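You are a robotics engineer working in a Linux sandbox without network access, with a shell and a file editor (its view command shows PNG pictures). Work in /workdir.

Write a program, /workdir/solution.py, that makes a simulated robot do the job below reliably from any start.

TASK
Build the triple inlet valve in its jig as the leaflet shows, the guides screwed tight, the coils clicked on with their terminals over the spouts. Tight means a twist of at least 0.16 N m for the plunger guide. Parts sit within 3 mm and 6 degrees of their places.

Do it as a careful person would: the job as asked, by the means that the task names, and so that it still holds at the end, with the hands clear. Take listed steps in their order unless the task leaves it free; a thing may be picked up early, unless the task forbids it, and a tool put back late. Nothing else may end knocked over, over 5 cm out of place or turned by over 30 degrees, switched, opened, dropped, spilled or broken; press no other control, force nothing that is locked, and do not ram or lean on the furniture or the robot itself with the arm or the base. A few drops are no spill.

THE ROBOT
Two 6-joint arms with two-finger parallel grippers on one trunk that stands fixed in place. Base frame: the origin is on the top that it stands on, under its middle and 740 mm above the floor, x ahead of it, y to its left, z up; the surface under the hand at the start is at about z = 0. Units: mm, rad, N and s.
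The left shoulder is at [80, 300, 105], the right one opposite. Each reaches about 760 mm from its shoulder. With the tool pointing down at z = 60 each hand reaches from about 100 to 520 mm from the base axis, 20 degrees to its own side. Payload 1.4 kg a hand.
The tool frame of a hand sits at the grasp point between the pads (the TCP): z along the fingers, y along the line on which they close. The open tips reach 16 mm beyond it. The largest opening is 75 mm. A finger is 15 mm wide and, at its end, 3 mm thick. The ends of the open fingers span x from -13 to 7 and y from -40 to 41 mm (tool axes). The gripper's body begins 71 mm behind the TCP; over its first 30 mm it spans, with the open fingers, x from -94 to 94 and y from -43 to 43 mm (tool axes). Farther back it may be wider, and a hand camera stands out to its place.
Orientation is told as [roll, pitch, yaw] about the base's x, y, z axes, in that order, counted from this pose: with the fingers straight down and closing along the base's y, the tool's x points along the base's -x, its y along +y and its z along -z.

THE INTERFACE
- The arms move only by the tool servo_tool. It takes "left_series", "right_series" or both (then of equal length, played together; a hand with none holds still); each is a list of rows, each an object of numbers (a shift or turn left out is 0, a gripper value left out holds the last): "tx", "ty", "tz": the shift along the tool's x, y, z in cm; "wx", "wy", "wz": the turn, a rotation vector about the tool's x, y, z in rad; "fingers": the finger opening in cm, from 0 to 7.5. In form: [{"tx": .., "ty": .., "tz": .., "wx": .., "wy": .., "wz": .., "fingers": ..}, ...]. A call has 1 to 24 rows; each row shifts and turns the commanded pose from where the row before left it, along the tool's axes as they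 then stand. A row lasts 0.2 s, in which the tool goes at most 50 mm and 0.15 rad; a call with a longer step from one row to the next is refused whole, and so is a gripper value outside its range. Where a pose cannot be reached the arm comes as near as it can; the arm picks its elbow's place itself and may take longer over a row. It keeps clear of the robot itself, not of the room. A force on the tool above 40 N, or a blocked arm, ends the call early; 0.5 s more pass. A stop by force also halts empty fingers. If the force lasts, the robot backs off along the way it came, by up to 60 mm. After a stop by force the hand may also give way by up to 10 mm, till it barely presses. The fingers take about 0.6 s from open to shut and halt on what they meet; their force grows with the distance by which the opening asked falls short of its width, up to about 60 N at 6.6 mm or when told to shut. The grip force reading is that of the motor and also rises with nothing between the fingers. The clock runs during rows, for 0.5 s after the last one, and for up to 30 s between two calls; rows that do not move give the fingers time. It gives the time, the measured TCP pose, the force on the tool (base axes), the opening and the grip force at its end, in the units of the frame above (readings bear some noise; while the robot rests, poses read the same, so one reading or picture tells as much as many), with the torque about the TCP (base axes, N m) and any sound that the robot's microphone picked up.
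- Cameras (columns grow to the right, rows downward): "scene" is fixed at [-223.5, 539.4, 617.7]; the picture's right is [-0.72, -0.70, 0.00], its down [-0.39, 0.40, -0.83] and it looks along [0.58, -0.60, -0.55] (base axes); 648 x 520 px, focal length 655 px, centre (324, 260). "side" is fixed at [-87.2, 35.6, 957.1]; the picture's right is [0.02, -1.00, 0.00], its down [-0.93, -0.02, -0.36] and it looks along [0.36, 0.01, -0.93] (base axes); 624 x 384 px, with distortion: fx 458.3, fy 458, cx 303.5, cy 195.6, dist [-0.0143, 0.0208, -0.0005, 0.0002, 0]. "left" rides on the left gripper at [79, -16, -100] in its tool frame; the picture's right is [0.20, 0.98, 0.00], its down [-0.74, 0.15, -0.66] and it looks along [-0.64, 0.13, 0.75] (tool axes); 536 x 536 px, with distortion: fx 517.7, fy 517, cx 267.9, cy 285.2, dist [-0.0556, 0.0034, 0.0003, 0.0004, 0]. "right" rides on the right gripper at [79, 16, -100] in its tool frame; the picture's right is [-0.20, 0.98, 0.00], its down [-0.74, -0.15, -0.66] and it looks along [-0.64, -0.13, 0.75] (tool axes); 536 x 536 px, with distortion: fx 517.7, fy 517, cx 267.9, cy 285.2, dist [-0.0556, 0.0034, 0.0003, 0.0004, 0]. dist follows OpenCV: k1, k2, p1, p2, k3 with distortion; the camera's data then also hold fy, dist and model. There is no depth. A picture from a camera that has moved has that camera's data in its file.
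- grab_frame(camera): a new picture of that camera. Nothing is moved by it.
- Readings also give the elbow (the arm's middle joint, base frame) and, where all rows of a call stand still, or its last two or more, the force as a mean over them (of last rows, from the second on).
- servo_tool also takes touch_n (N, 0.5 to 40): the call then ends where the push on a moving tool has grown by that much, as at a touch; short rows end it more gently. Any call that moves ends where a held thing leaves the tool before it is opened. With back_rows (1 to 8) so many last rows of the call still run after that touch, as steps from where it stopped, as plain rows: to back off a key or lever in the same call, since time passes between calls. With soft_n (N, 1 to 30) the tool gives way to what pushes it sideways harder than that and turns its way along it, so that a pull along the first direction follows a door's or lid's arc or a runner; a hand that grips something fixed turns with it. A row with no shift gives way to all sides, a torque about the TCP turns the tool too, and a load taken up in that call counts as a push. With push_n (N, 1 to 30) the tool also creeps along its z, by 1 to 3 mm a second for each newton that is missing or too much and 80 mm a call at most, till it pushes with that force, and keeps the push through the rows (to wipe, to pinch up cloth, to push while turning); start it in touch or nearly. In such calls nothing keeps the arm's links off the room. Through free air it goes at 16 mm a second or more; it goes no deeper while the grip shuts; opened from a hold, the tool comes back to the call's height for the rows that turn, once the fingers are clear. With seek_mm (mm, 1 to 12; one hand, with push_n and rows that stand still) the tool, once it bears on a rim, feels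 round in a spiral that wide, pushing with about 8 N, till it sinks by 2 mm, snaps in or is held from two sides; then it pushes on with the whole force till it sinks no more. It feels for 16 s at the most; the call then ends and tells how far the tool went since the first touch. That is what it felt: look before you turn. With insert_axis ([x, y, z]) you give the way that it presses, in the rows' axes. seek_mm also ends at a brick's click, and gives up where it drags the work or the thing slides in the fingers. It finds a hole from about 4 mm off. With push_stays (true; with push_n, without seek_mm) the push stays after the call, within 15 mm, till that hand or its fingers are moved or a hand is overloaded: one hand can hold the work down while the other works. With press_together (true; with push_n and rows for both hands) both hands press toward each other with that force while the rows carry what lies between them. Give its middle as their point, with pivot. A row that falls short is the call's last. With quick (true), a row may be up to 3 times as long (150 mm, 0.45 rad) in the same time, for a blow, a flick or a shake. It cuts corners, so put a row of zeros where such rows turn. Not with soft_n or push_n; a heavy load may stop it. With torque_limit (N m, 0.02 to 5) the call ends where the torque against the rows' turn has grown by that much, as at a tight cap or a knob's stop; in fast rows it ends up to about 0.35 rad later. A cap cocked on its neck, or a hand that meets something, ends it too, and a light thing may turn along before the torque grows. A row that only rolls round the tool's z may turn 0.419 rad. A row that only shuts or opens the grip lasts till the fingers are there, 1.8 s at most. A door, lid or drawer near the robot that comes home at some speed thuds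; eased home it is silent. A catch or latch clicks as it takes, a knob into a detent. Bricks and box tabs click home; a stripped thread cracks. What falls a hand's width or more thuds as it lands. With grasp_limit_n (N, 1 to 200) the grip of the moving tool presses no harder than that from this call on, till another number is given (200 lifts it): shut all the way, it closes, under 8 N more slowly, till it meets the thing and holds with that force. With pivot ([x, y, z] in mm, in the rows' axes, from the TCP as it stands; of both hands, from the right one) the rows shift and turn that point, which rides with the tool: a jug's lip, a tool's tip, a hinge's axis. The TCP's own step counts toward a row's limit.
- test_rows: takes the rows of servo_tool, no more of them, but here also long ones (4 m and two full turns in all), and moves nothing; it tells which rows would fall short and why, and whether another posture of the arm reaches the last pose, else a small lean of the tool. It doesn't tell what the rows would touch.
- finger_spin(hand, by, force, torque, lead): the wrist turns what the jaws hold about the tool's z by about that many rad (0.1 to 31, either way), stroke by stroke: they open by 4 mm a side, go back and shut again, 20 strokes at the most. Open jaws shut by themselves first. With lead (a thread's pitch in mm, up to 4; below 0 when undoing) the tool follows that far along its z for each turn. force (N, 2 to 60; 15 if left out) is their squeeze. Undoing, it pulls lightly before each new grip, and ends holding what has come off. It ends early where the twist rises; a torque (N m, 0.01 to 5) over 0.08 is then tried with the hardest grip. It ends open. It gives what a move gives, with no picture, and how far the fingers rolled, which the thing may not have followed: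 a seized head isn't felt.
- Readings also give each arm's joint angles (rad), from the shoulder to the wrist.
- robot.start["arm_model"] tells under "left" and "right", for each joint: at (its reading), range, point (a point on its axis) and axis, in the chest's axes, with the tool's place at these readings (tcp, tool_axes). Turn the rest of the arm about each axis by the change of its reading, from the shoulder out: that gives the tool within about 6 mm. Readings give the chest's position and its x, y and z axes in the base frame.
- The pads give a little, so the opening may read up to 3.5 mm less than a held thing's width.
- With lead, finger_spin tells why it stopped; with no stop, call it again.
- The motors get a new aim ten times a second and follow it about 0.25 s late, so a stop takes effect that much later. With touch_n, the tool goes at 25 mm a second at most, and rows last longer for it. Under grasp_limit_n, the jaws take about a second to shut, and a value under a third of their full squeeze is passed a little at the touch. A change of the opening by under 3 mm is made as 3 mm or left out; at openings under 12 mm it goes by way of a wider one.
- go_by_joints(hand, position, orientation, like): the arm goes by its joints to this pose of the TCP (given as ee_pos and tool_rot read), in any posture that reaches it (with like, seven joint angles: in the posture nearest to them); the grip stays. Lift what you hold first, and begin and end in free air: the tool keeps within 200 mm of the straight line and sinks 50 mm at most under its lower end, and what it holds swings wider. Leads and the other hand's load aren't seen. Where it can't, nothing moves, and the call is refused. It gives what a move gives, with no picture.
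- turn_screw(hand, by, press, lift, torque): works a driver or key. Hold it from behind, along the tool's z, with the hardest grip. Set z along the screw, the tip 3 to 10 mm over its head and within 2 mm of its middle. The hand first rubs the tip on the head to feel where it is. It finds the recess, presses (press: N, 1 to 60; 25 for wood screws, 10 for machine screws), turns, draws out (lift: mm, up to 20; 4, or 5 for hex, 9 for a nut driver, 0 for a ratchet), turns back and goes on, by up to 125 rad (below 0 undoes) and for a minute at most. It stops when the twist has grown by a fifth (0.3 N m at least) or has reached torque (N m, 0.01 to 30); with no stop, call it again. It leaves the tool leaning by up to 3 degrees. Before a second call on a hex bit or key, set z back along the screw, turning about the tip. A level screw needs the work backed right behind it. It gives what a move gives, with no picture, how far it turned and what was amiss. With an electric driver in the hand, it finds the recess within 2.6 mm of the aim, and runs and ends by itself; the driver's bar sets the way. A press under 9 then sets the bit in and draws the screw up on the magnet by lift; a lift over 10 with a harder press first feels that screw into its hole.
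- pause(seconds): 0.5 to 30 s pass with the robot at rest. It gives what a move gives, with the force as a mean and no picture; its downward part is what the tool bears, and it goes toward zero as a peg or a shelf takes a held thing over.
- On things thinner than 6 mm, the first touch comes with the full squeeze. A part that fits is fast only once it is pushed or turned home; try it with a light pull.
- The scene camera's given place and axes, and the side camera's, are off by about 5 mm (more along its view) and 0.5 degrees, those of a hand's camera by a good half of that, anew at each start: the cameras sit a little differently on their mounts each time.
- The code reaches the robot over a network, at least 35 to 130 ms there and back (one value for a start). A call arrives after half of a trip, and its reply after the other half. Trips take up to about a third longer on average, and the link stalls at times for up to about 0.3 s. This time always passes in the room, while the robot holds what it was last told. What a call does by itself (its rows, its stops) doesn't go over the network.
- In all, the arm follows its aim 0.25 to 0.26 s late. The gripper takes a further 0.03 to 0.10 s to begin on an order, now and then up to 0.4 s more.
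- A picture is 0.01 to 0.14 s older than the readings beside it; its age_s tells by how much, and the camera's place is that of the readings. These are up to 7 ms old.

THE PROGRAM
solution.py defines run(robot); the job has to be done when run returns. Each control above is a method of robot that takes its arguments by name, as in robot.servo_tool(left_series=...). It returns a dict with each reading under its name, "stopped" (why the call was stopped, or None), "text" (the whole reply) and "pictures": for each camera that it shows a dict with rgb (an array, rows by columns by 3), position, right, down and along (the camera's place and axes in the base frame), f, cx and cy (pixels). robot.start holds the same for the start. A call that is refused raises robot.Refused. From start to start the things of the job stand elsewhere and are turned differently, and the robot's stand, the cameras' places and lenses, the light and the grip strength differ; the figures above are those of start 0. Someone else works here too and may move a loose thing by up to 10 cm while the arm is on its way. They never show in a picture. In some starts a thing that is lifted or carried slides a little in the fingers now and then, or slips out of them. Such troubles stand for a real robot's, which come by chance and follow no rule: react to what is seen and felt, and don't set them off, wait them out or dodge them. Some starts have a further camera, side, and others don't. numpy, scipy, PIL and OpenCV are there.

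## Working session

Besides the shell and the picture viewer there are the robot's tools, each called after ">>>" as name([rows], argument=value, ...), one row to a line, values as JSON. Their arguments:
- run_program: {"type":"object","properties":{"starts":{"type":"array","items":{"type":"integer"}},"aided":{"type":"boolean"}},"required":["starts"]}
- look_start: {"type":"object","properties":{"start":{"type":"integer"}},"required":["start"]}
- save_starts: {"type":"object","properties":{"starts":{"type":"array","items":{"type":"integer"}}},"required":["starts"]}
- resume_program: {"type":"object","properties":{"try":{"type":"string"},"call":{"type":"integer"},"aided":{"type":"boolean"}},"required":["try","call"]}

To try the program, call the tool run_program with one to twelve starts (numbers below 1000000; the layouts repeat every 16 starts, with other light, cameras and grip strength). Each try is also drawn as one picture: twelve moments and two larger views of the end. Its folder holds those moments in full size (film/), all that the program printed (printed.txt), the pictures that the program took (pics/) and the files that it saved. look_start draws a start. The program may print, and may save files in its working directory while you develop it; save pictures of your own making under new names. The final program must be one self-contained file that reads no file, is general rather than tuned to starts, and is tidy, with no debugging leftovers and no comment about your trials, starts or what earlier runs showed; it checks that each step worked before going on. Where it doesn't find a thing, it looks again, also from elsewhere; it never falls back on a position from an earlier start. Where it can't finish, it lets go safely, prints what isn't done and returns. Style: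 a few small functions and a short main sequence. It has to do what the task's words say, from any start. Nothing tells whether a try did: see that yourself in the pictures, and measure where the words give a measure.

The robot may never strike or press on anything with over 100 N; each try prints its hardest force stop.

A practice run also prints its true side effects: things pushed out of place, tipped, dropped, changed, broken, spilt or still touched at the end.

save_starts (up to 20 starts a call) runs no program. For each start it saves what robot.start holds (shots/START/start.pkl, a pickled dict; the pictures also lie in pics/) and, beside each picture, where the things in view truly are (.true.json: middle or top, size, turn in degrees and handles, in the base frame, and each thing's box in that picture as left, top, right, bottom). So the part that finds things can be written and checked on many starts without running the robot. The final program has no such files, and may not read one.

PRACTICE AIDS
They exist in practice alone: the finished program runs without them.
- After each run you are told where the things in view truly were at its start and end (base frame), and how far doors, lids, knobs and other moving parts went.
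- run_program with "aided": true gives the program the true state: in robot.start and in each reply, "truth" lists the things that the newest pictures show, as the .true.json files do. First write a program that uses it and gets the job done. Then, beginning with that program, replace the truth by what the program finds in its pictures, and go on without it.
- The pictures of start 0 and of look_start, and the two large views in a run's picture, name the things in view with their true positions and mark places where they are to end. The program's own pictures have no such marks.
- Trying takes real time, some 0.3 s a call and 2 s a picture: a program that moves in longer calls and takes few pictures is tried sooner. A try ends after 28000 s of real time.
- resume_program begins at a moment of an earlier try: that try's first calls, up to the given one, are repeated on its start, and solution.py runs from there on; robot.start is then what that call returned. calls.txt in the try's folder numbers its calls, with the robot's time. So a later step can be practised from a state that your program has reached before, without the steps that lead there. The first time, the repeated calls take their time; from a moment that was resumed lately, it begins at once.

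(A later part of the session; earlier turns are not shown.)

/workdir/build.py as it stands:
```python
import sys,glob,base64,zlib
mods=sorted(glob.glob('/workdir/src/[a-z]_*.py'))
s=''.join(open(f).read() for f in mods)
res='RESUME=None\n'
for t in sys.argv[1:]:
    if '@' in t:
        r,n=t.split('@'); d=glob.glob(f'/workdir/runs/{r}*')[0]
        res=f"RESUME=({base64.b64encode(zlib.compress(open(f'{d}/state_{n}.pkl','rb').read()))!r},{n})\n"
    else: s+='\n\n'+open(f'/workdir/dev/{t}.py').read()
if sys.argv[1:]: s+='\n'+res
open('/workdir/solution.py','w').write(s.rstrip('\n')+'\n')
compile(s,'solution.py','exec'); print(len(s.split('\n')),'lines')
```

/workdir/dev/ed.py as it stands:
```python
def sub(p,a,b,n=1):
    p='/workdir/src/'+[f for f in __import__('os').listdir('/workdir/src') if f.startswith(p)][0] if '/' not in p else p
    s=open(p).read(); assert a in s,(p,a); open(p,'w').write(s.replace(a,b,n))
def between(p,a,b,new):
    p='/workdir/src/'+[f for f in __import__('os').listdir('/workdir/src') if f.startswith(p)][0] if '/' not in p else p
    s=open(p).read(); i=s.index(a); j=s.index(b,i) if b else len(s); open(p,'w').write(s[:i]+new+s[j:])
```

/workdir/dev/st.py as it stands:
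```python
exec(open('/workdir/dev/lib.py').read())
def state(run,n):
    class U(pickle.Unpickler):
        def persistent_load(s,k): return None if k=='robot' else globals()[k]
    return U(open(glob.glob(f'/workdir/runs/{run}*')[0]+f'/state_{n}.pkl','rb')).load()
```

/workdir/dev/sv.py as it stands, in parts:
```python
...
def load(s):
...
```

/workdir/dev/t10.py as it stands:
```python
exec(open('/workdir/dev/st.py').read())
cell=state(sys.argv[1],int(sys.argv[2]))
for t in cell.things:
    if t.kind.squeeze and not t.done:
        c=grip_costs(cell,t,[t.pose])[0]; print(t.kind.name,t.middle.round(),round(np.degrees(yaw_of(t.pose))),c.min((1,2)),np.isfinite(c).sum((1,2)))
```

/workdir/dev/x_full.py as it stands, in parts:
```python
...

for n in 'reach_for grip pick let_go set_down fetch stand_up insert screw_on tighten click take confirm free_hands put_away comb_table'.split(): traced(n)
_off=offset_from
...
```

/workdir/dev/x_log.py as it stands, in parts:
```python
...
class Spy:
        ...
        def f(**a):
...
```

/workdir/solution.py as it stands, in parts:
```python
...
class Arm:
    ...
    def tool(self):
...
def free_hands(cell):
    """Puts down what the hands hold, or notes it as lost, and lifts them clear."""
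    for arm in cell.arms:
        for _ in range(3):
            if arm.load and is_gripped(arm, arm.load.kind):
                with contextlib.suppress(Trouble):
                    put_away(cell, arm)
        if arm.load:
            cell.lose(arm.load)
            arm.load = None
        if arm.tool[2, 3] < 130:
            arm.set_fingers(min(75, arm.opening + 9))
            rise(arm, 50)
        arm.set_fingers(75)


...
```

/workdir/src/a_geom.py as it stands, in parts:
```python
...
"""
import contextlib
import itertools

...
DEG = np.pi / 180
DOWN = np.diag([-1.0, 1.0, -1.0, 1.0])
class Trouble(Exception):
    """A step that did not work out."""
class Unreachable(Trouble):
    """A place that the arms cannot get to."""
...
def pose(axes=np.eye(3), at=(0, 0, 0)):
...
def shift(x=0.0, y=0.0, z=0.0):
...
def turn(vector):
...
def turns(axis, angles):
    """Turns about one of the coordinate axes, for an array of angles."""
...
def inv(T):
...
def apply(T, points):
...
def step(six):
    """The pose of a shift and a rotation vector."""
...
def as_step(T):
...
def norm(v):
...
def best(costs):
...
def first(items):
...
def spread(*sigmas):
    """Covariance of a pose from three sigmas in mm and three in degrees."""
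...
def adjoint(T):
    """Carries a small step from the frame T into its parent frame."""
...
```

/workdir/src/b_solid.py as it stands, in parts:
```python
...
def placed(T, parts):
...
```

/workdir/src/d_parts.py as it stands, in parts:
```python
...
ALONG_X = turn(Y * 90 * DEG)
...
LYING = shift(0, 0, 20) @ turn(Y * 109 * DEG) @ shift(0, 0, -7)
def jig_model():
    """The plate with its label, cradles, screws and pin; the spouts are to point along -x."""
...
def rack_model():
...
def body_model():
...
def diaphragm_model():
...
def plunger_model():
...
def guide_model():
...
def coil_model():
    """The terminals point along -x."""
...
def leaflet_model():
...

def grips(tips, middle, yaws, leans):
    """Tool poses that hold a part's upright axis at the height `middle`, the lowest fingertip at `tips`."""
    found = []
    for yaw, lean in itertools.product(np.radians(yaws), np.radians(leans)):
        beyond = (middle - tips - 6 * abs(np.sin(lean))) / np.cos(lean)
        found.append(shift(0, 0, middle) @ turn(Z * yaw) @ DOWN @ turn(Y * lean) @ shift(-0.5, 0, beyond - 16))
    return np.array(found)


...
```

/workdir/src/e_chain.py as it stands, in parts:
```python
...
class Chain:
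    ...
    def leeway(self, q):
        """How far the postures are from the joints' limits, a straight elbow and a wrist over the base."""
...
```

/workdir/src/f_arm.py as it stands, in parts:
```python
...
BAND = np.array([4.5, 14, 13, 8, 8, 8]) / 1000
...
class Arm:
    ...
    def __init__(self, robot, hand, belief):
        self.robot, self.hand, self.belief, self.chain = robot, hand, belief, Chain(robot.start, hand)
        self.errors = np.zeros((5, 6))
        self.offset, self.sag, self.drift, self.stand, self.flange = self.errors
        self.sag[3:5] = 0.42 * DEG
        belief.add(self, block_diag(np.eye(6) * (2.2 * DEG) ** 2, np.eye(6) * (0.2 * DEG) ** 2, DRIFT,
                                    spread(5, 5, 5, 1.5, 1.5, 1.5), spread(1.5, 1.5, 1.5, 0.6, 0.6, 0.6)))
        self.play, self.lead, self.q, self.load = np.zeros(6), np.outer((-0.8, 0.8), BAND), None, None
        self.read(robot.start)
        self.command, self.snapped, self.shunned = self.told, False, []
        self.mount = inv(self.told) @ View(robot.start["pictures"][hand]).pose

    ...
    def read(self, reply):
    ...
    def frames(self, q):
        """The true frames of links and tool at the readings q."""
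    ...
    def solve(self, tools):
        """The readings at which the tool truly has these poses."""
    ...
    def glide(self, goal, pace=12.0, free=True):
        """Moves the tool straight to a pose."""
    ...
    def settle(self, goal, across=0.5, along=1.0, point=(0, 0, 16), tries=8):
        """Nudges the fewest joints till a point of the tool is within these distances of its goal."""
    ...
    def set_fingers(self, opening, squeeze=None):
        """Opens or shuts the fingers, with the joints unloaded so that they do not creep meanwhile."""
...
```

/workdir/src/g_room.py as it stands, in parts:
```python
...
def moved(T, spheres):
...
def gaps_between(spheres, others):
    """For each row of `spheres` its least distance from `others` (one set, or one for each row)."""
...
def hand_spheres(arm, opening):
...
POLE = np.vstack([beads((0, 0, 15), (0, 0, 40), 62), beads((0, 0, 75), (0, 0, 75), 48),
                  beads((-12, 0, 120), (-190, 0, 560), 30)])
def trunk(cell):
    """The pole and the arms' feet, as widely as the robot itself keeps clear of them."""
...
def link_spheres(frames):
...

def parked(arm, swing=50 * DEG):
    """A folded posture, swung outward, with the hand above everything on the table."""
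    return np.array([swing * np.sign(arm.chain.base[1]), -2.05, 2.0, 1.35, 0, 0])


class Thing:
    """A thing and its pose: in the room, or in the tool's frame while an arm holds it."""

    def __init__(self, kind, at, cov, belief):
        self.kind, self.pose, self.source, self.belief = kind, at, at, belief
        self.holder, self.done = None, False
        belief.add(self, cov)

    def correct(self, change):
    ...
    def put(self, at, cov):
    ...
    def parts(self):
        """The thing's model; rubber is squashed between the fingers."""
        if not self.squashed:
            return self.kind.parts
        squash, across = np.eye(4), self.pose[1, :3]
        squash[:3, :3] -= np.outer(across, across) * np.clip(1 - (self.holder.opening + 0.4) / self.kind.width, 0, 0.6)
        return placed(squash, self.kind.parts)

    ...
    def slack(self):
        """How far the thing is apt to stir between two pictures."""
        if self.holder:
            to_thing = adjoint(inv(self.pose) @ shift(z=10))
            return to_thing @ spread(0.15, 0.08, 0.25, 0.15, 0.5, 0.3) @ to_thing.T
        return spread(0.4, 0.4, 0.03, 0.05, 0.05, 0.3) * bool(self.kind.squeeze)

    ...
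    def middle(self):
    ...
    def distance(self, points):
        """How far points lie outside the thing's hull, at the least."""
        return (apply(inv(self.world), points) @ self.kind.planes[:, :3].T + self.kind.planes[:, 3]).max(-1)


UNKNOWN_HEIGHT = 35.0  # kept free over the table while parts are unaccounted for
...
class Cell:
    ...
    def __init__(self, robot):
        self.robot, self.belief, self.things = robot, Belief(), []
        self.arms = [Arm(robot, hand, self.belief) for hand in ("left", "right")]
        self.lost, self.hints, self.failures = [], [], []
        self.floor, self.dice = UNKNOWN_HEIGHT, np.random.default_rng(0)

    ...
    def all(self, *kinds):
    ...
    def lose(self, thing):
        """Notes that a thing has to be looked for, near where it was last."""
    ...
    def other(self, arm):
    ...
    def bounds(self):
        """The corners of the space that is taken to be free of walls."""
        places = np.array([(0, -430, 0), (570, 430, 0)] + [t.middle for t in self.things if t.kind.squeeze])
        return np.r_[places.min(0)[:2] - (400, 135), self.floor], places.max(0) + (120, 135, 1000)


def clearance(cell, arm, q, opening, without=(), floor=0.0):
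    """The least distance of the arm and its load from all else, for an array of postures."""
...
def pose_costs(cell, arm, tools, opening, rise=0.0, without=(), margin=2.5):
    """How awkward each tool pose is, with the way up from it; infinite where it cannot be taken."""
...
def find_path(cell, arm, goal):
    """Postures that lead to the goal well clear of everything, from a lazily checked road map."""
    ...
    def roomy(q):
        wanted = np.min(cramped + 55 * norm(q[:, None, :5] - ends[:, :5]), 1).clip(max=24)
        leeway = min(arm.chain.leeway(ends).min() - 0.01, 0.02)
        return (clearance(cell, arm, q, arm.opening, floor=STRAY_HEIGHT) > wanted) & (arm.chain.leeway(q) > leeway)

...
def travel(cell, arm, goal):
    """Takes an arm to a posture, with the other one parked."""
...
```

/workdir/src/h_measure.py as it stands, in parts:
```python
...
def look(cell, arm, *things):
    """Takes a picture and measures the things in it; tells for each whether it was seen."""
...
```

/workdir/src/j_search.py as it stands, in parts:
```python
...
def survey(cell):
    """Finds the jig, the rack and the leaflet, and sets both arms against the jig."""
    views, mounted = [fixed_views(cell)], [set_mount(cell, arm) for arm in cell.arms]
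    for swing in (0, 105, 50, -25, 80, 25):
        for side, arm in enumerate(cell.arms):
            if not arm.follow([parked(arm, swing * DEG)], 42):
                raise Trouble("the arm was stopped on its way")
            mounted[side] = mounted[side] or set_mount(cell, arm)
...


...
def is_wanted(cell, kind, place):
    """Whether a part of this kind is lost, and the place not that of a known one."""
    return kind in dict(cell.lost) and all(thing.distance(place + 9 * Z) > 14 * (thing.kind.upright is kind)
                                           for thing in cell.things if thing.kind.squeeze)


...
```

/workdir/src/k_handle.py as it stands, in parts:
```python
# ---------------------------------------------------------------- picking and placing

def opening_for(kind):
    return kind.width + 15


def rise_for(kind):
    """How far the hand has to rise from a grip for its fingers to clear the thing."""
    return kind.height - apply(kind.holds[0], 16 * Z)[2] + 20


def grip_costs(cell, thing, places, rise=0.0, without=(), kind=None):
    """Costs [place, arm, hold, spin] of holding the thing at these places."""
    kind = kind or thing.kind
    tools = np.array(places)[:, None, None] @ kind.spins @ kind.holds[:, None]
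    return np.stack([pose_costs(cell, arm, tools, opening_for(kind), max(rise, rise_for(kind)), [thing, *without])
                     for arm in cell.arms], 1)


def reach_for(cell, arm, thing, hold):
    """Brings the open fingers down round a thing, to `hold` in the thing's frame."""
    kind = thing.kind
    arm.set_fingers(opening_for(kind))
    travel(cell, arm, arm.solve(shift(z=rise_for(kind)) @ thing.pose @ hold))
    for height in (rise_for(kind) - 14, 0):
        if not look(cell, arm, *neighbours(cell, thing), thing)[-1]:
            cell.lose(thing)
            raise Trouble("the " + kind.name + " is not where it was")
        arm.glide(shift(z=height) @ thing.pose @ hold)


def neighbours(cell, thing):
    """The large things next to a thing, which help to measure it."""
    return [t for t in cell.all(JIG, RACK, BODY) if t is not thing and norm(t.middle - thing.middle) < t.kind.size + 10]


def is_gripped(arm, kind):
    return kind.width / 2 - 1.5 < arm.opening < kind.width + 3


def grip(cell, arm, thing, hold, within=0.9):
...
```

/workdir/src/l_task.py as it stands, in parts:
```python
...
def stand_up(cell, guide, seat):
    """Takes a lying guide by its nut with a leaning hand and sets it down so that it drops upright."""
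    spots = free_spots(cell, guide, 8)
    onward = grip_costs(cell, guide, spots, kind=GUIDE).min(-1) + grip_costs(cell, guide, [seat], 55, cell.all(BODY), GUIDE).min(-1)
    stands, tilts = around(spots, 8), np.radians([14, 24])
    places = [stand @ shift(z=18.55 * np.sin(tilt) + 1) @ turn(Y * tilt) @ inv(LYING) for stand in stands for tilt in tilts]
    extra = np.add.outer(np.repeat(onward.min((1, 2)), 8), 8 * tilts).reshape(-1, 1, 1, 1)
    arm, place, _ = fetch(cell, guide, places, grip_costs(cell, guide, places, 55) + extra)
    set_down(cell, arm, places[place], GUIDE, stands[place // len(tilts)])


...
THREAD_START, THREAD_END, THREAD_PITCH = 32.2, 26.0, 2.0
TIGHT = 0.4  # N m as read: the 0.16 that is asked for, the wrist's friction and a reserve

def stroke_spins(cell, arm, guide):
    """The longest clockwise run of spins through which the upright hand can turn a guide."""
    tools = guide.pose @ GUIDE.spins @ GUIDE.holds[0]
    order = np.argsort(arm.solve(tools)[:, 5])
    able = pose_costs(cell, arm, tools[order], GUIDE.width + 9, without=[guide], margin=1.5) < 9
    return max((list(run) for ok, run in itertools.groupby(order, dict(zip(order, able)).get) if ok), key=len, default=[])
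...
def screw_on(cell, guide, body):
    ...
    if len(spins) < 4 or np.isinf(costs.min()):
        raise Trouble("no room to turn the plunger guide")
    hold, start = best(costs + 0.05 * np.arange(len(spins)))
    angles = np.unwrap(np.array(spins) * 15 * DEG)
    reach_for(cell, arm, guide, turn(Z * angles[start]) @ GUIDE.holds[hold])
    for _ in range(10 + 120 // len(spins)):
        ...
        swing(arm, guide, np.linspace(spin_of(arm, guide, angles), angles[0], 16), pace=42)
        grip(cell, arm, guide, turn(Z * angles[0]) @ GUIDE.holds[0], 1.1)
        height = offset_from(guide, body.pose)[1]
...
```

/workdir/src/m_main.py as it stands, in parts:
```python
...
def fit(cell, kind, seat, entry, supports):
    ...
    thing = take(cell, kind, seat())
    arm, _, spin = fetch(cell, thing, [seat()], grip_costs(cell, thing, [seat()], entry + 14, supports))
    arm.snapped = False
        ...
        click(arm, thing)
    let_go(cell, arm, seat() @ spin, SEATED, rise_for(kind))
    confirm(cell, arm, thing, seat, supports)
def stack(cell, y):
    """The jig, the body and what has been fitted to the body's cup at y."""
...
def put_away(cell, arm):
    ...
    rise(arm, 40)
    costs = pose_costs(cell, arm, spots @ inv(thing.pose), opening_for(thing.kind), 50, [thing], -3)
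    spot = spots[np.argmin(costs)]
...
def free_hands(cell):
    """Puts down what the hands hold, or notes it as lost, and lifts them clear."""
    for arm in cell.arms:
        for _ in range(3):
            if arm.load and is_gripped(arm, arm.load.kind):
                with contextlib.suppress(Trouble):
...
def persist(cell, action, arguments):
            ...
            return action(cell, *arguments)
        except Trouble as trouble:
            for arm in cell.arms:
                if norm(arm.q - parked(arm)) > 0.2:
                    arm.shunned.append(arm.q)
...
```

```bash
cd /workdir && python3 - <<'E'
exec(open('/workdir/dev/ed.py').read())
sub('a_','import contextlib\n','import collections\nimport contextlib\n')
between('d_','def grips(',None,'''Grip = collections.namedtuple("Grip", "width squeeze holds bother")


def grips(width, squeeze, tips, middle, yaws, leans, bother=0.0):
    """Tool poses that hold the point `middle` of a part, with the lowest fingertip at the height `tips`."""
    holds = []
    for yaw, lean in itertools.product(np.radians(yaws), np.radians(leans)):
        beyond = (middle[2] - tips - 6 * abs(np.sin(lean))) / np.cos(lean)
        holds.append(shift(*middle) @ turn(Z * yaw) @ DOWN @ turn(Y * lean) @ shift(-0.5, 0, beyond - 16))
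    return Grip(width, squeeze, np.array(holds), bother)


def planes_round(corners):
    return np.unique(ConvexHull(corners).equations.round(3), axis=0)


def outside(planes, points):
    return (points @ planes[:, :3].T + planes[:, 3]).max(-1)


class Kind:
    """What is known of a sort of thing: its shape, and the grips that suit it, the usual one first."""

    def __init__(self, name, parts, *grips, is_round=False):
        self.name, self.parts, self.grips, self.is_round = name, parts, grips, is_round
        self.holds = [(grip, hold) for grip in grips for hold in grip.holds]
        self.upright, self.rests = self, [self]
        self.spins = turns(Z, np.radians(np.arange(0, 360, 15 if is_round else 360)))
        pieces = [apply(at, solid.corners) for solid, at in parts]
        corners = np.vstack(pieces)
        self.corners, self.planes = corners[ConvexHull(corners).vertices], planes_round(corners)
        self.pieces = [planes_round(piece) for piece in pieces]
        self.middle = (corners.min(0) + corners.max(0)) / 2
        self.size, self.height = norm(corners - self.middle).max(), corners[:, 2].max()

    def lying(self, lie, *grips):
        """Adds a way in which the thing may lie on the table."""
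        kind = Kind(self.name, placed(lie, self.parts), *grips)
        kind.upright, kind.lie = self, lie
        self.rests.append(kind)
        return kind


LEANS = (0, 10, -10, 20, -20, 30, -30, 40, -40)
JIG = Kind("jig", jig_model())
RACK = Kind("rack", rack_model())
LEAFLET = Kind("leaflet", leaflet_model())
BODY = Kind("valve body", body_model(), grips(29, 35, 24.5, 30 * Z, range(0, 360, 30), LEANS))
DIAPHRAGM = Kind("diaphragm", diaphragm_model(), grips(12, 3, 10.5, 15.5 * Z, [0], (*LEANS, 47, -47)), is_round=True)
PLUNGER = Kind("plunger", plunger_model(), grips(6, 20, 17, 24 * Z, [0], LEANS), is_round=True)
GUIDE = Kind("plunger guide", guide_model(), grips(20.5, 35, 16.5, 21.5 * Z, [0], LEANS), is_round=True)
COIL = Kind("coil", coil_model(), grips(28.8, 55, 8, 16 * Z, (0, 180), (*LEANS, 25, -25)),
            grips(40, 10, 9, (-7, 0, 15), (90, 270), LEANS, 8))
LYING_GUIDE = GUIDE.lying(LYING, grips(37, 25, 12, 20 * Z, (0, 180), (*LEANS, 35, -35, 44, -44)),
                          grips(12, 25, 5, (30, 0, 10), [0], (-10, 0, 10, 20, 30, 40), 8),
                          grips(12, 25, 5, (30, 0, 10), [180], (10, 0, -10, -20, -30, -40), 8))
LYING_PLUNGER = PLUNGER.lying(shift(-15, 0, 3.15) @ ALONG_X, grips(6, 20, 1.5, 3.15 * Z, (0, 180), (*LEANS, 45, -45)))
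PLUNGER.rests.remove(PLUNGER)


''')
sub('g_','''        """How far points lie outside the thing's hull, at the least."""
        return (apply(inv(self.world), points) @ self.kind.planes[:, :3].T + self.kind.planes[:, 3]).max(-1)
''','''        """How far points lie outside the thing, at the least."""
        points = apply(inv(self.world), np.atleast_2d(points))
        gaps = outside(self.kind.planes, points)
        near = gaps < 20
        gaps[near] = np.maximum(gaps[near], np.min([outside(planes, points[near]) for planes in self.kind.pieces], 0))
        return gaps
''')
sub('g_','/ self.kind.width, 0, 0.6)','/ 12, 0, 0.6)')
sub('g_','bool(self.kind.squeeze)','bool(self.kind.grips)')
sub('g_','if t.kind.squeeze]','if t.kind.grips]')
sub('j_','if thing.kind.squeeze)','if thing.kind.grips)')
sub('j_','thing.distance(place + 9 * Z) > 14','thing.distance(place + 9 * Z)[0] > 14')
E
python3 - <<'E'
exec(open('/workdir/dev/lib.py').read())
for h in LYING_GUIDE.grips[1].holds[[1,3]]: print(h[:3,2],h[:3,0],h[:3,3])
print(apply(LYING,[[0,0,z] for z in (0,13.7,24,38,51)]))
E
```

```text
[ 0.  0. -1.] [-1.  0.  0.] [30.5  0.  21. ]
[-0.34  0.   -0.94] [-0.94  0.    0.34] [34.87  0.   21.92]
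[[-6.62  0.   22.28]
 [ 6.33  0.   17.82]
 [16.07  0.   14.47]
 [29.31  0.    9.91]
 [41.6   0.    5.68]]
```

```bash
cd /workdir && python3 - <<'E'
exec(open('/workdir/dev/ed.py').read())
sub('d_','''                          grips(12, 25, 5, (30, 0, 10), [0], (-10, 0, 10, 20, 30, 40), 8),
                          grips(12, 25, 5, (30, 0, 10), [180], (10, 0, -10, -20, -30, -40), 8))''',
'''                          grips(12, 25, 5, (30, 0, 10), [0], (0, 10, 20, 30, 40), 8))''')
open('/workdir/src/k_handle.py','w').write('''# ---------------------------------------------------------------- picking and placing

def opening_for(cell, grip):
    return grip.width + 6 + 9 * cell.margins


def rise_for(kind):
    """How far the hand has to rise from a grip for its fingers to clear the thing."""
    return kind.height - apply(kind.grips[0].holds[0], 16 * Z)[2] + 20


def grip_costs(cell, thing, places, rise=0.0, without=(), kind=None):
    """Costs [place, arm, hold, spin] of holding the thing at these places."""
    kind = kind or thing.kind
    spun, rise = np.array(places)[:, None, None] @ kind.spins, max(rise, rise_for(kind))
    return np.stack([np.concatenate([
        pose_costs(cell, arm, spun @ grip.holds[:, None], opening_for(cell, grip), rise, [thing, *without]) + grip.bother
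        for grip in kind.grips], 1) for arm in cell.arms], 1)


def seat_costs(cell, thing, places, rise, without=(), kind=None):
    """Like grip_costs, where only the usual grip will do."""
    costs = grip_costs(cell, thing, places, rise, without, kind)
    costs[:, :, len((kind or thing.kind).grips[0].holds):] = np.inf
    return costs


def neighbours(cell, thing):
    """The large things next to a thing, which help to measure it."""
    return [t for t in cell.all(JIG, RACK, BODY) if t is not thing and norm(t.middle - thing.middle) < t.kind.size + 10]


def reach_for(cell, arm, thing, grip, hold):
    """Brings the open fingers down round a thing, to `hold` in the thing's frame."""
    kind, arm.grip = thing.kind, grip
    arm.set_fingers(opening_for(cell, grip))
    travel(cell, arm, arm.solve(shift(z=rise_for(kind)) @ thing.pose @ hold))
    for height in (rise_for(kind) - 14, 0):
        if not look(cell, arm, *neighbours(cell, thing), thing)[-1]:
            cell.lose(thing)
            raise Trouble("the " + kind.name + " is not where it was")
        if not height and cell.margins < 1:
            arm.settle(shift(z=rise_for(kind) - 14) @ thing.pose @ hold, 0.8, 2)
        arm.glide(shift(z=height) @ thing.pose @ hold)


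def is_gripping(arm):
    return arm.grip.width / 2 - 1.5 < arm.opening < arm.grip.width + 3


def close_on(cell, arm, thing, hold, within=0.9):
    look(cell, arm, *neighbours(cell, thing), thing)
    arm.settle(thing.pose @ hold, within, within)
    arm.set_fingers(0, arm.grip.squeeze)
    if not is_gripping(arm):
        raise Trouble("the fingers did not close on the " + thing.kind.name)


def pick(cell, arm, thing, grip, hold):
    reach_for(cell, arm, thing, grip, hold)
    close_on(cell, arm, thing, hold)
    arm.load, thing.holder, thing.source = thing, arm, thing.pose
    held = step(as_step(inv(arm.tool) @ thing.pose @ hold) * (1, 0, 1, 0, 1, 0)) @ inv(hold)
    thing.put(held, adjoint(inv(held)) @ spread(0.8, 0.3, 0.8, 1, 1.5, 2) @ adjoint(inv(held)).T)
    arm.glide(shift(z=rise_for(thing.kind)) @ arm.tool, 9)
    check_hold(cell, arm)


def check_hold(cell, arm, *others):
    """Measures the held thing, and the others, in one picture."""
    if look(cell, arm, arm.load, *others)[0] is False or not is_gripping(arm):
        raise Trouble("the " + arm.load.kind.name + " is no longer as it was gripped")


def let_go(arm, at, cov, rise, kind=None):
    thing = arm.load
    arm.set_fingers(arm.grip.width + 9)
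    arm.load, thing.holder, thing.kind = None, None, kind or thing.kind
    thing.put(at, cov)
    arm.glide(shift(z=rise) @ arm.tool, 9)


def free_spots(cell, thing, count):
    """Some places on the table that lie well within reach and away from everything else."""
    spots = np.c_[cell.dice.uniform((110, -430), (430, 430), (600, 2)), np.full(600, 5.0)]
    reaches = np.array([norm(spots[:, :2] - arm.chain.base[:2]) for arm in cell.arms]).min(0)
    room = np.min([t.distance(spots) for t in cell.things if t is not thing] + [norm(spots) - 110], 0) - thing.kind.size
    good = np.argsort((50 - room).clip(0) + (abs(reaches - 300) - 90).clip(0), kind="stable")[:count]
    return [shift(*spot[:2]) for spot in spots[good[room[good] > 15]]]


def around(spots, count):
    return [spot @ turn(Z * yaw) for spot in spots for yaw in np.arange(count) * 2 * np.pi / count]


def fetch(cell, thing, places, there):
    """Picks a thing up for one of the places, whose grip costs are `there`; returns arm, place and spin.

    Where no grip suits both ends, the thing is first moved to a spot from which one does."""
    kind = thing.kind
    for _ in range(4):
        here = grip_costs(cell, thing, [thing.pose])
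        goals, ends, costs = places, there, here.min(-1) + there.min(-1)
        if costs.min() > there.min() + here.min() + 7 or np.isinf(costs.min()):
            spots = around(free_spots(cell, thing, 12), 1 if kind.is_round else 8)
            via = grip_costs(cell, thing, spots)
            onward = (via.min(-1) + there.min((0, -1))).min((1, 2), keepdims=True)
            relay = here.min(-1) + via.min(-1) + onward.clip(max=200) + 5
            if relay.min() < costs.min():
                goals, ends, costs = spots, via, relay
        if np.isinf(costs.min()):
            raise Unreachable("the " + kind.name + " cannot be gripped where it is")
        place, side, which = best(costs)
        arm, start, (grip, hold) = cell.arms[side], kind.spins[here[0, side, which].argmin()], kind.holds[which]
        spin = kind.spins[ends[place, side, which].argmin()] @ inv(start)
        pick(cell, arm, thing, grip, start @ hold)
        if goals is places:
            return arm, place, spin
        set_down(cell, arm, goals[place] @ spin)
    raise Trouble("the " + kind.name + " cannot be brought to its place")


def set_down(cell, arm, place, kind=None, rests=None):
    """Puts the held thing on the table; it may come to rest otherwise than it is let go."""
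    thing, rise = arm.load, rise_for(kind or arm.load.kind)
    travel(cell, arm, arm.solve(shift(z=rise) @ place @ inv(thing.pose)))
    look(cell, arm, thing, *cell.all(JIG))
    arm.glide(shift(z=8) @ place @ inv(thing.pose))
    arm.glide(shift(z=-0.5) @ place @ inv(thing.pose), 4, free=False)
    let_go(arm, place if rests is None else rests, spread(4, 4, 0.2, 0.2, 0.2, 4), rise, kind)


''')
s=open('/workdir/src/l_task.py').read()
s=s.replace('GUIDE.holds[0]','UPRIGHT').replace('GUIDE.width + 9','COLLAR.width + 9').replace('GUIDE.holds[hold]','COLLAR.holds[hold]')
s=s.replace('reach_for(cell, arm, guide, turn','reach_for(cell, arm, guide, COLLAR, turn').replace('        grip(cell, arm, guide','        close_on(cell, arm, guide')
s=s.replace('TIGHT = 0.4','COLLAR = GUIDE.grips[0]\nUPRIGHT = COLLAR.holds[0]\nTIGHT = 0.4')
s=s.replace('raise Trouble("no room','raise Unreachable("no room')
s=s.replace('''    spots = free_spots(cell, guide, 8)
    onward = grip_costs(cell, guide, spots, kind=GUIDE).min(-1) + grip_costs(cell, guide, [seat], 55, cell.all(BODY), GUIDE).min(-1)
    stands, tilts = around(spots, 8), np.radians([14, 24])''','''    spots = free_spots(cell, guide, 12)
    onward = (grip_costs(cell, guide, spots, kind=GUIDE).min(-1)
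              + grip_costs(cell, guide, [seat], 55, cell.all(BODY), GUIDE).min(-1))
    stands, tilts = around(spots, 8), np.radians([14, 24])''').replace('places, grip_costs(cell, guide, places, 55)','places, seat_costs(cell, guide, places, 55)')
open('/workdir/src/l_task.py','w').write(s)
s=open('/workdir/src/m_main.py').read()
s=s.replace('let_go(cell, arm','let_go(arm').replace('[seat()], grip_costs(','[seat()], seat_costs(').replace('opening_for(thing.kind)','arm.grip.width + 9').replace('is_gripped(arm, arm.load.kind)','is_gripping(arm)')
s=s.replace('''    for arm in cell.arms:
        arm.shunned = []
''','''    cell.margins = 1.0
    for arm in cell.arms:
        arm.shunned = []
''').replace('''        except Trouble as trouble:
''','''        except Trouble as trouble:
            cell.margins *= 0.6 if isinstance(trouble, Unreachable) else 1
''')
open('/workdir/src/m_main.py','w').write(s)
sub('g_','self.floor, self.dice = UNKNOWN_HEIGHT, np','self.floor, self.margins, self.dice = UNKNOWN_HEIGHT, 1.0, np')
sub('g_','.clip(max=24)','.clip(max=4 + 20 * cell.margins)')
sub('f_','self.play, self.lead, self.q, self.load = np.zeros(6), np.outer((-0.8, 0.8), BAND), None, None','self.play, self.lead = np.zeros(6), np.outer((-0.8, 0.8), BAND)\n        self.q = self.load = self.grip = None')
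sub('/workdir/dev/x_full.py','reach_for grip pick','reach_for close_on pick')
sub('/workdir/dev/st.py',"    return U(","    c=U(")
open('/workdir/dev/st.py','a').write("    c.margins=1.0; return c\n")
E
sed -i 's/if t.kind.squeeze/if t.kind.grips/' dev/t10.py
time python3 dev/t10.py 027_start34 507; python3 dev/t10.py 027_start36 759;  python3 dev/t10.py 027_start56 158
cat > dev/t11.py <<'E'
exec(open('/workdir/dev/st.py').read())
cell=state('027_start56',158)
t=[t for t in cell.all(DIAPHRAGM) if t.middle[0]<50][0]
for m in (1,.6,.36,.2):
    cell.margins=m
    c=grip_costs(cell,t,[t.pose])[0]; side,h,s=best(c); arm=cell.arms[side]; arm.opening=opening_for(cell,DIAPHRAGM.grips[0]); arm.q=parked(arm)
    g=arm.solve(shift(z=rise_for(DIAPHRAGM))@t.pose@t.kind.spins[s]@t.kind.holds[h][1]); print(m,c.min(),side,h,g,clearance(cell,arm,g[None],arm.opening,floor=16))
    for i in range(3):
        t0=time.time()
        try: print(len(find_path(cell,arm,g)),round(time.time()-t0,1))
        except Trouble as e: print(e,round(time.time()-t0,1))
E
python3 dev/t11.py
```

```text
coil [151. -59.  12.] -42 [1.42 1.57] [ 9 18]
plunger guide [188.  96.  20.] 102 [6.66 6.51] [7 7]
coil [459. -53.  12.] -67 [3.31 1.75] [ 4 15]
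coil [  38. -126.   12.] -31 [2.69 1.65] [ 7 18]
coil [ 164. -320.   12.] 24 [ inf 8.71] [0 7]
coil [316. 148.  12.] 113 [1.62 3.79] [10  6]
plunger [173.  35.  20.] -1 [3.24 3.23] [103 103]
plunger [213.  34.  20.] -1 [3.26 3.26] [113 104]
plunger [253.  34.  20.] -1 [3.28 3.29] [106  99]
coil [318. -33.  12.] 51 [1.59 1.54] [12 22]
coil [110.  -2.  12.] -52 [1.4  2.26] [13 11]
diaphragm [  5. 230.  10.] 0 [inf 6.2] [0 2]
plunger guide [ 131. -114.   20.] -141 [0.35 0.01] [16 10]
plunger guide [ 362. -191.   20.] -49 [2.18 0.16] [ 4 24]
plunger guide [ 450. -155.   20.] -46 [2.81 0.15] [ 3 18]
1 6.2048732037282885 1 8 [ 1.79 -0.92  1.05  0.83 -0.45  0.5 ] [9.3]
no free way for the arm 4.6
no free way for the arm 4.6
no free way for the arm 3.9
0.6 5.935571862331017 1 8 [ 1.79 -0.92  1.05  0.83 -0.45  0.5 ] [9.3]
no free way for the arm 4.0
no free way for the arm 7.2
no free way for the arm 4.4
0.36 5.935571862331017 1 8 [ 1.79 -0.92  1.05  0.83 -0.45  0.5 ] [9.3]
no free way for the arm 6.2
no free way for the arm 5.3
no free way for the arm 5.7
0.2 5.666237657842235 1 8 [ 1.75 -0.99  1.18  0.69 -0.28  0.24] [6.48]
no free way for the arm 7.1
no free way for the arm 6.4
no free way for the arm 7.1
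real	0m0.752s
user	0m0.863s
sys	0m0.067s
```

```bash
cd /workdir && cat > dev/t12.py <<'E'
exec(open('/workdir/dev/t11.py').read().split('for m in')[0])
arm=cell.arms[1]; arm.q=parked(arm); arm.opening=27
g=np.array([1.79,-0.92,1.05,0.83,-0.45,0.5]); T=arm.frames(g)[-1]; print(T[:3,3],T[:3,2])
def parts(q):
    fr=arm.frames(q[None]); other=cell.other(arm); hs=hand_spheres(arm,27); hand=moved(fr[-1],hs); links=link_spheres(fr); r=other.frames(parked(other))
    sp=np.concatenate([hand,*links[1:]],1)
    return dict(hand_pole=gaps_between(hand,POLE),links_pole=[gaps_between(l,POLE)[0].round() for l in links],other=[gaps_between(sp,l)[0].round() for l in link_spheres(r)],trunk=gaps_between(moved(arm.chain.frames(q[None])[-1],hs),trunk(cell)))
for z in (0,30,60,90,120,150):
    q=arm.solve(shift(z=z)@T); print(z,q,arm.chain.leeway(q).round(2),clearance(cell,arm,q[None],27,floor=16),parts(q))
for sw in np.arange(1.8,1.2,-.1):
    print(round(sw,1),[ (clearance(cell,arm,np.array([[sw,g[1]+d,*g[2:]]]),27,floor=16)[0]).round() for d in (0,-.1,-.2,-.3,-.4,-.6)],[ (clearance(cell,arm,np.array([[sw,g[1]+d,g[2]-d*.8,*g[3:]]]),27,floor=16)[0]).round() for d in (0,-.1,-.2,-.3,-.4,-.6)])
E
python3 dev/t12.py
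```

```text
[ -0.04 224.    55.65] [ 0.32  0.56 -0.76]
0 [ 1.79 -0.92  1.05  0.83 -0.45  0.5 ] 0.38 [8.99] {'hand_pole': array([74.68]), 'links_pole': [np.float64(191.0), np.float64(91.0), np.float64(11.0), np.float64(86.0), np.float64(95.0)], 'other': [np.float64(33.0), np.float64(11.0), np.float64(9.0), np.float64(263.0), np.float64(224.0)], 'trunk': array([14.87])}
30 [ 1.79 -0.93  0.95  0.94 -0.45  0.5 ] 0.33 [-9.68] {'hand_pole': array([85.35]), 'links_pole': [np.float64(191.0), np.float64(94.0), np.float64(17.0), np.float64(89.0), np.float64(96.0)], 'other': [np.float64(40.0), np.float64(-2.0), np.float64(-10.0), np.float64(249.0), np.float64(214.0)], 'trunk': array([35.39])}
60 [ 1.79 -0.93  0.83  1.06 -0.45  0.5 ] 0.27 [-25.53] {'hand_pole': array([90.37]), 'links_pole': [np.float64(191.0), np.float64(94.0), np.float64(23.0), np.float64(92.0), np.float64(98.0)], 'other': [np.float64(47.0), np.float64(-15.0), np.float64(-26.0), np.float64(235.0), np.float64(206.0)], 'trunk': array([61.2])}
90 [ 1.79 -0.91  0.67  1.19 -0.45  0.5 ] 0.19 [-42.42] {'hand_pole': array([86.29]), 'links_pole': [np.float64(191.0), np.float64(89.0), np.float64(29.0), np.float64(97.0), np.float64(101.0)], 'other': [np.float64(52.0), np.float64(-30.0), np.float64(-42.0), np.float64(223.0), np.float64(201.0)], 'trunk': array([82.05])}
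120 [ 1.78 -0.85  0.44  1.36 -0.45  0.49] 0.07 [-43.37] {'hand_pole': array([83.07]), 'links_pole': [np.float64(191.0), np.float64(76.0), np.float64(35.0), np.float64(102.0), np.float64(105.0)], 'other': [np.float64(64.0), np.float64(-37.0), np.float64(-43.0), np.float64(213.0), np.float64(199.0)], 'trunk': array([79.11])}
150 [ 1.78 -0.67 -0.01  1.64 -0.45  0.49] -0.16 [-42.39] {'hand_pole': array([77.23]), 'links_pole': [np.float64(191.0), np.float64(42.0), np.float64(30.0), np.float64(105.0), np.float64(106.0)], 'other': [np.float64(83.0), np.float64(-41.0), np.float64(-42.0), np.float64(210.0), np.float64(203.0)], 'trunk': array([73.1])}
1.8 [np.float64(7.0), np.float64(-7.0), np.float64(-19.0), np.float64(-37.0), np.float64(-26.0), np.float64(-8.0)] [np.float64(7.0), np.float64(11.0), np.float64(13.0), np.float64(14.0), np.float64(12.0), np.float64(-29.0)]
1.7 [np.float64(-15.0), np.float64(-25.0), np.float64(-26.0), np.float64(-19.0), np.float64(-8.0), np.float64(10.0)] [np.float64(-15.0), np.float64(-7.0), np.float64(4.0), np.float64(13.0), np.float64(14.0), np.float64(-29.0)]
1.6 [np.float64(-10.0), np.float64(-2.0), np.float64(-4.0), np.float64(19.0), np.float64(21.0), np.float64(49.0)] [np.float64(-10.0), np.float64(4.0), np.float64(20.0), np.float64(27.0), np.float64(26.0), np.float64(-3.0)]
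1.5 [np.float64(21.0), np.float64(34.0), np.float64(35.0), np.float64(48.0), np.float64(56.0), np.float64(81.0)] [np.float64(21.0), np.float64(30.0), np.float64(49.0), np.float64(56.0), np.float64(48.0), np.float64(24.0)]
1.4 [np.float64(3.0), np.float64(53.0), np.float64(78.0), np.float64(84.0), np.float64(93.0), np.float64(94.0)] [np.float64(3.0), np.float64(14.0), np.float64(45.0), np.float64(62.0), np.float64(68.0), np.float64(55.0)]
1.3 [np.float64(18.0), np.float64(64.0), np.float64(90.0), np.float64(91.0), np.float64(93.0), np.float64(94.0)] [np.float64(18.0), np.float64(34.0), np.float64(51.0), np.float64(67.0), np.float64(92.0), np.float64(81.0)]
1.2 [np.float64(22.0), np.float64(71.0), np.float64(90.0), np.float64(91.0), np.float64(93.0), np.float64(94.0)] [np.float64(22.0), np.float64(52.0), np.float64(72.0), np.float64(89.0), np.float64(93.0), np.float64(94.0)]
```

```bash
cd /workdir && python3 - <<'E'
exec(open('/workdir/dev/ed.py').read())
between('g_','def parked(','class Thing','''def folded(arm, swing):
    """A tightly folded posture, swung outward, with the hand above everything on the table."""
    return np.array([swing * np.sign(arm.chain.base[1]), -2.05, 2.0, 1.35, 0, 0])


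def parked(arm):
    """The posture in which an arm leaves the most room to the other one."""
    return folded(arm, 50 * DEG) + (0, 0.38, -0.33, 0.1, 0, 0)


''')
sub('j_','parked(arm, swing * DEG)','folded(arm, swing * DEG)')
E
python3 dev/t11.py; python3 - <<'E'
exec(open('/workdir/dev/st.py').read())
cell=state('027_start56',158)
for arm in cell.arms:
    q=parked(arm); f=arm.frames(q); h=moved(f[-1],hand_spheres(arm,75)); print(f[-1][:3,3],(h[:,:3]-h[:,3:]).min(0),(h[:,:3]+h[:,3:]).max(0),clearance(cell,arm,q[None],75),cell.bounds())
E
```

```text
1 5.290211831641522 1 6 [ 1.77 -0.67  0.53  1.34 -0.43  0.79] [13.75]
2 1.6
no free way for the arm 3.5
no free way for the arm 3.9
0.6 3.7659484607629854 1 6 [ 1.77 -0.67  0.53  1.34 -0.43  0.79] [13.75]
2 2.1
2 1.9
2 0.5
0.36 3.321079607756666 1 6 [ 1.77 -0.67  0.53  1.34 -0.43  0.79] [13.75]
2 0.7
2 0.6
2 0.6
0.2 3.1596638378050192 1 6 [ 1.77 -0.67  0.53  1.34 -0.43  0.79] [13.75]
2 0.5
2 0.2
2 0.3
[210.81 480.96 124.17] [143.55 379.95 107.11] [304.23 578.12 290.17] [-13.12] (array([-400., -565.,    0.]), array([ 690.  ,  565.  , 1044.62]))
[ 208.15 -474.29  122.36] [ 152.77 -577.89  103.42] [ 296.35 -378.24  286.49] [-12.89] (array([-400., -565.,    0.]), array([ 690.  ,  565.  , 1044.62]))
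```

```bash
cd /workdir && sed -i 's/\[(0, -430, 0), (570, 430, 0)\]/[(0, -470, 0), (570, 470, 0)]/' src/g_room.py && python3 - <<'E'
exec(open('/workdir/dev/ed.py').read())
sub('m_','''        if arm.tool[2, 3] < 130:
            arm.set_fingers(min(75, arm.opening + 9))
            rise(arm, 50)
        arm.set_fingers(75)
''','''        if arm.tool[2, 3] < 115:
            arm.set_fingers(max(arm.opening, min(arm.opening + 9, arm.grip.width + 9)) if arm.grip else arm.opening)
            rise(arm, 50)
''')
E
python3 build.py x_log x_full; python3 -m pyflakes solution.py 2>/dev/null | head; grep -n "\.width\|\.squeeze" src/*.py | grep -v "grip\.\|COLLAR"
```

```text
1861 lines
```

```bash
cd /workdir && python3 - <<'E'
exec(open('/workdir/dev/ed.py').read())
sub('m_','''        if arm.tool[2, 3] < 115:
            arm.set_fingers(max(arm.opening, min(arm.opening + 9, arm.grip.width + 9)) if arm.grip else arm.opening)
            rise(arm, 50)
''','''        if arm.tool[2, 3] < 115:
            if arm.grip and arm.opening < arm.grip.width + 5:
                arm.set_fingers(arm.grip.width + 9)
            rise(arm, 50)
        if arm.opening < 70:
            arm.set_fingers(75)
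''')
E
python3 build.py x_log x_full
```

```text
1864 lines
```

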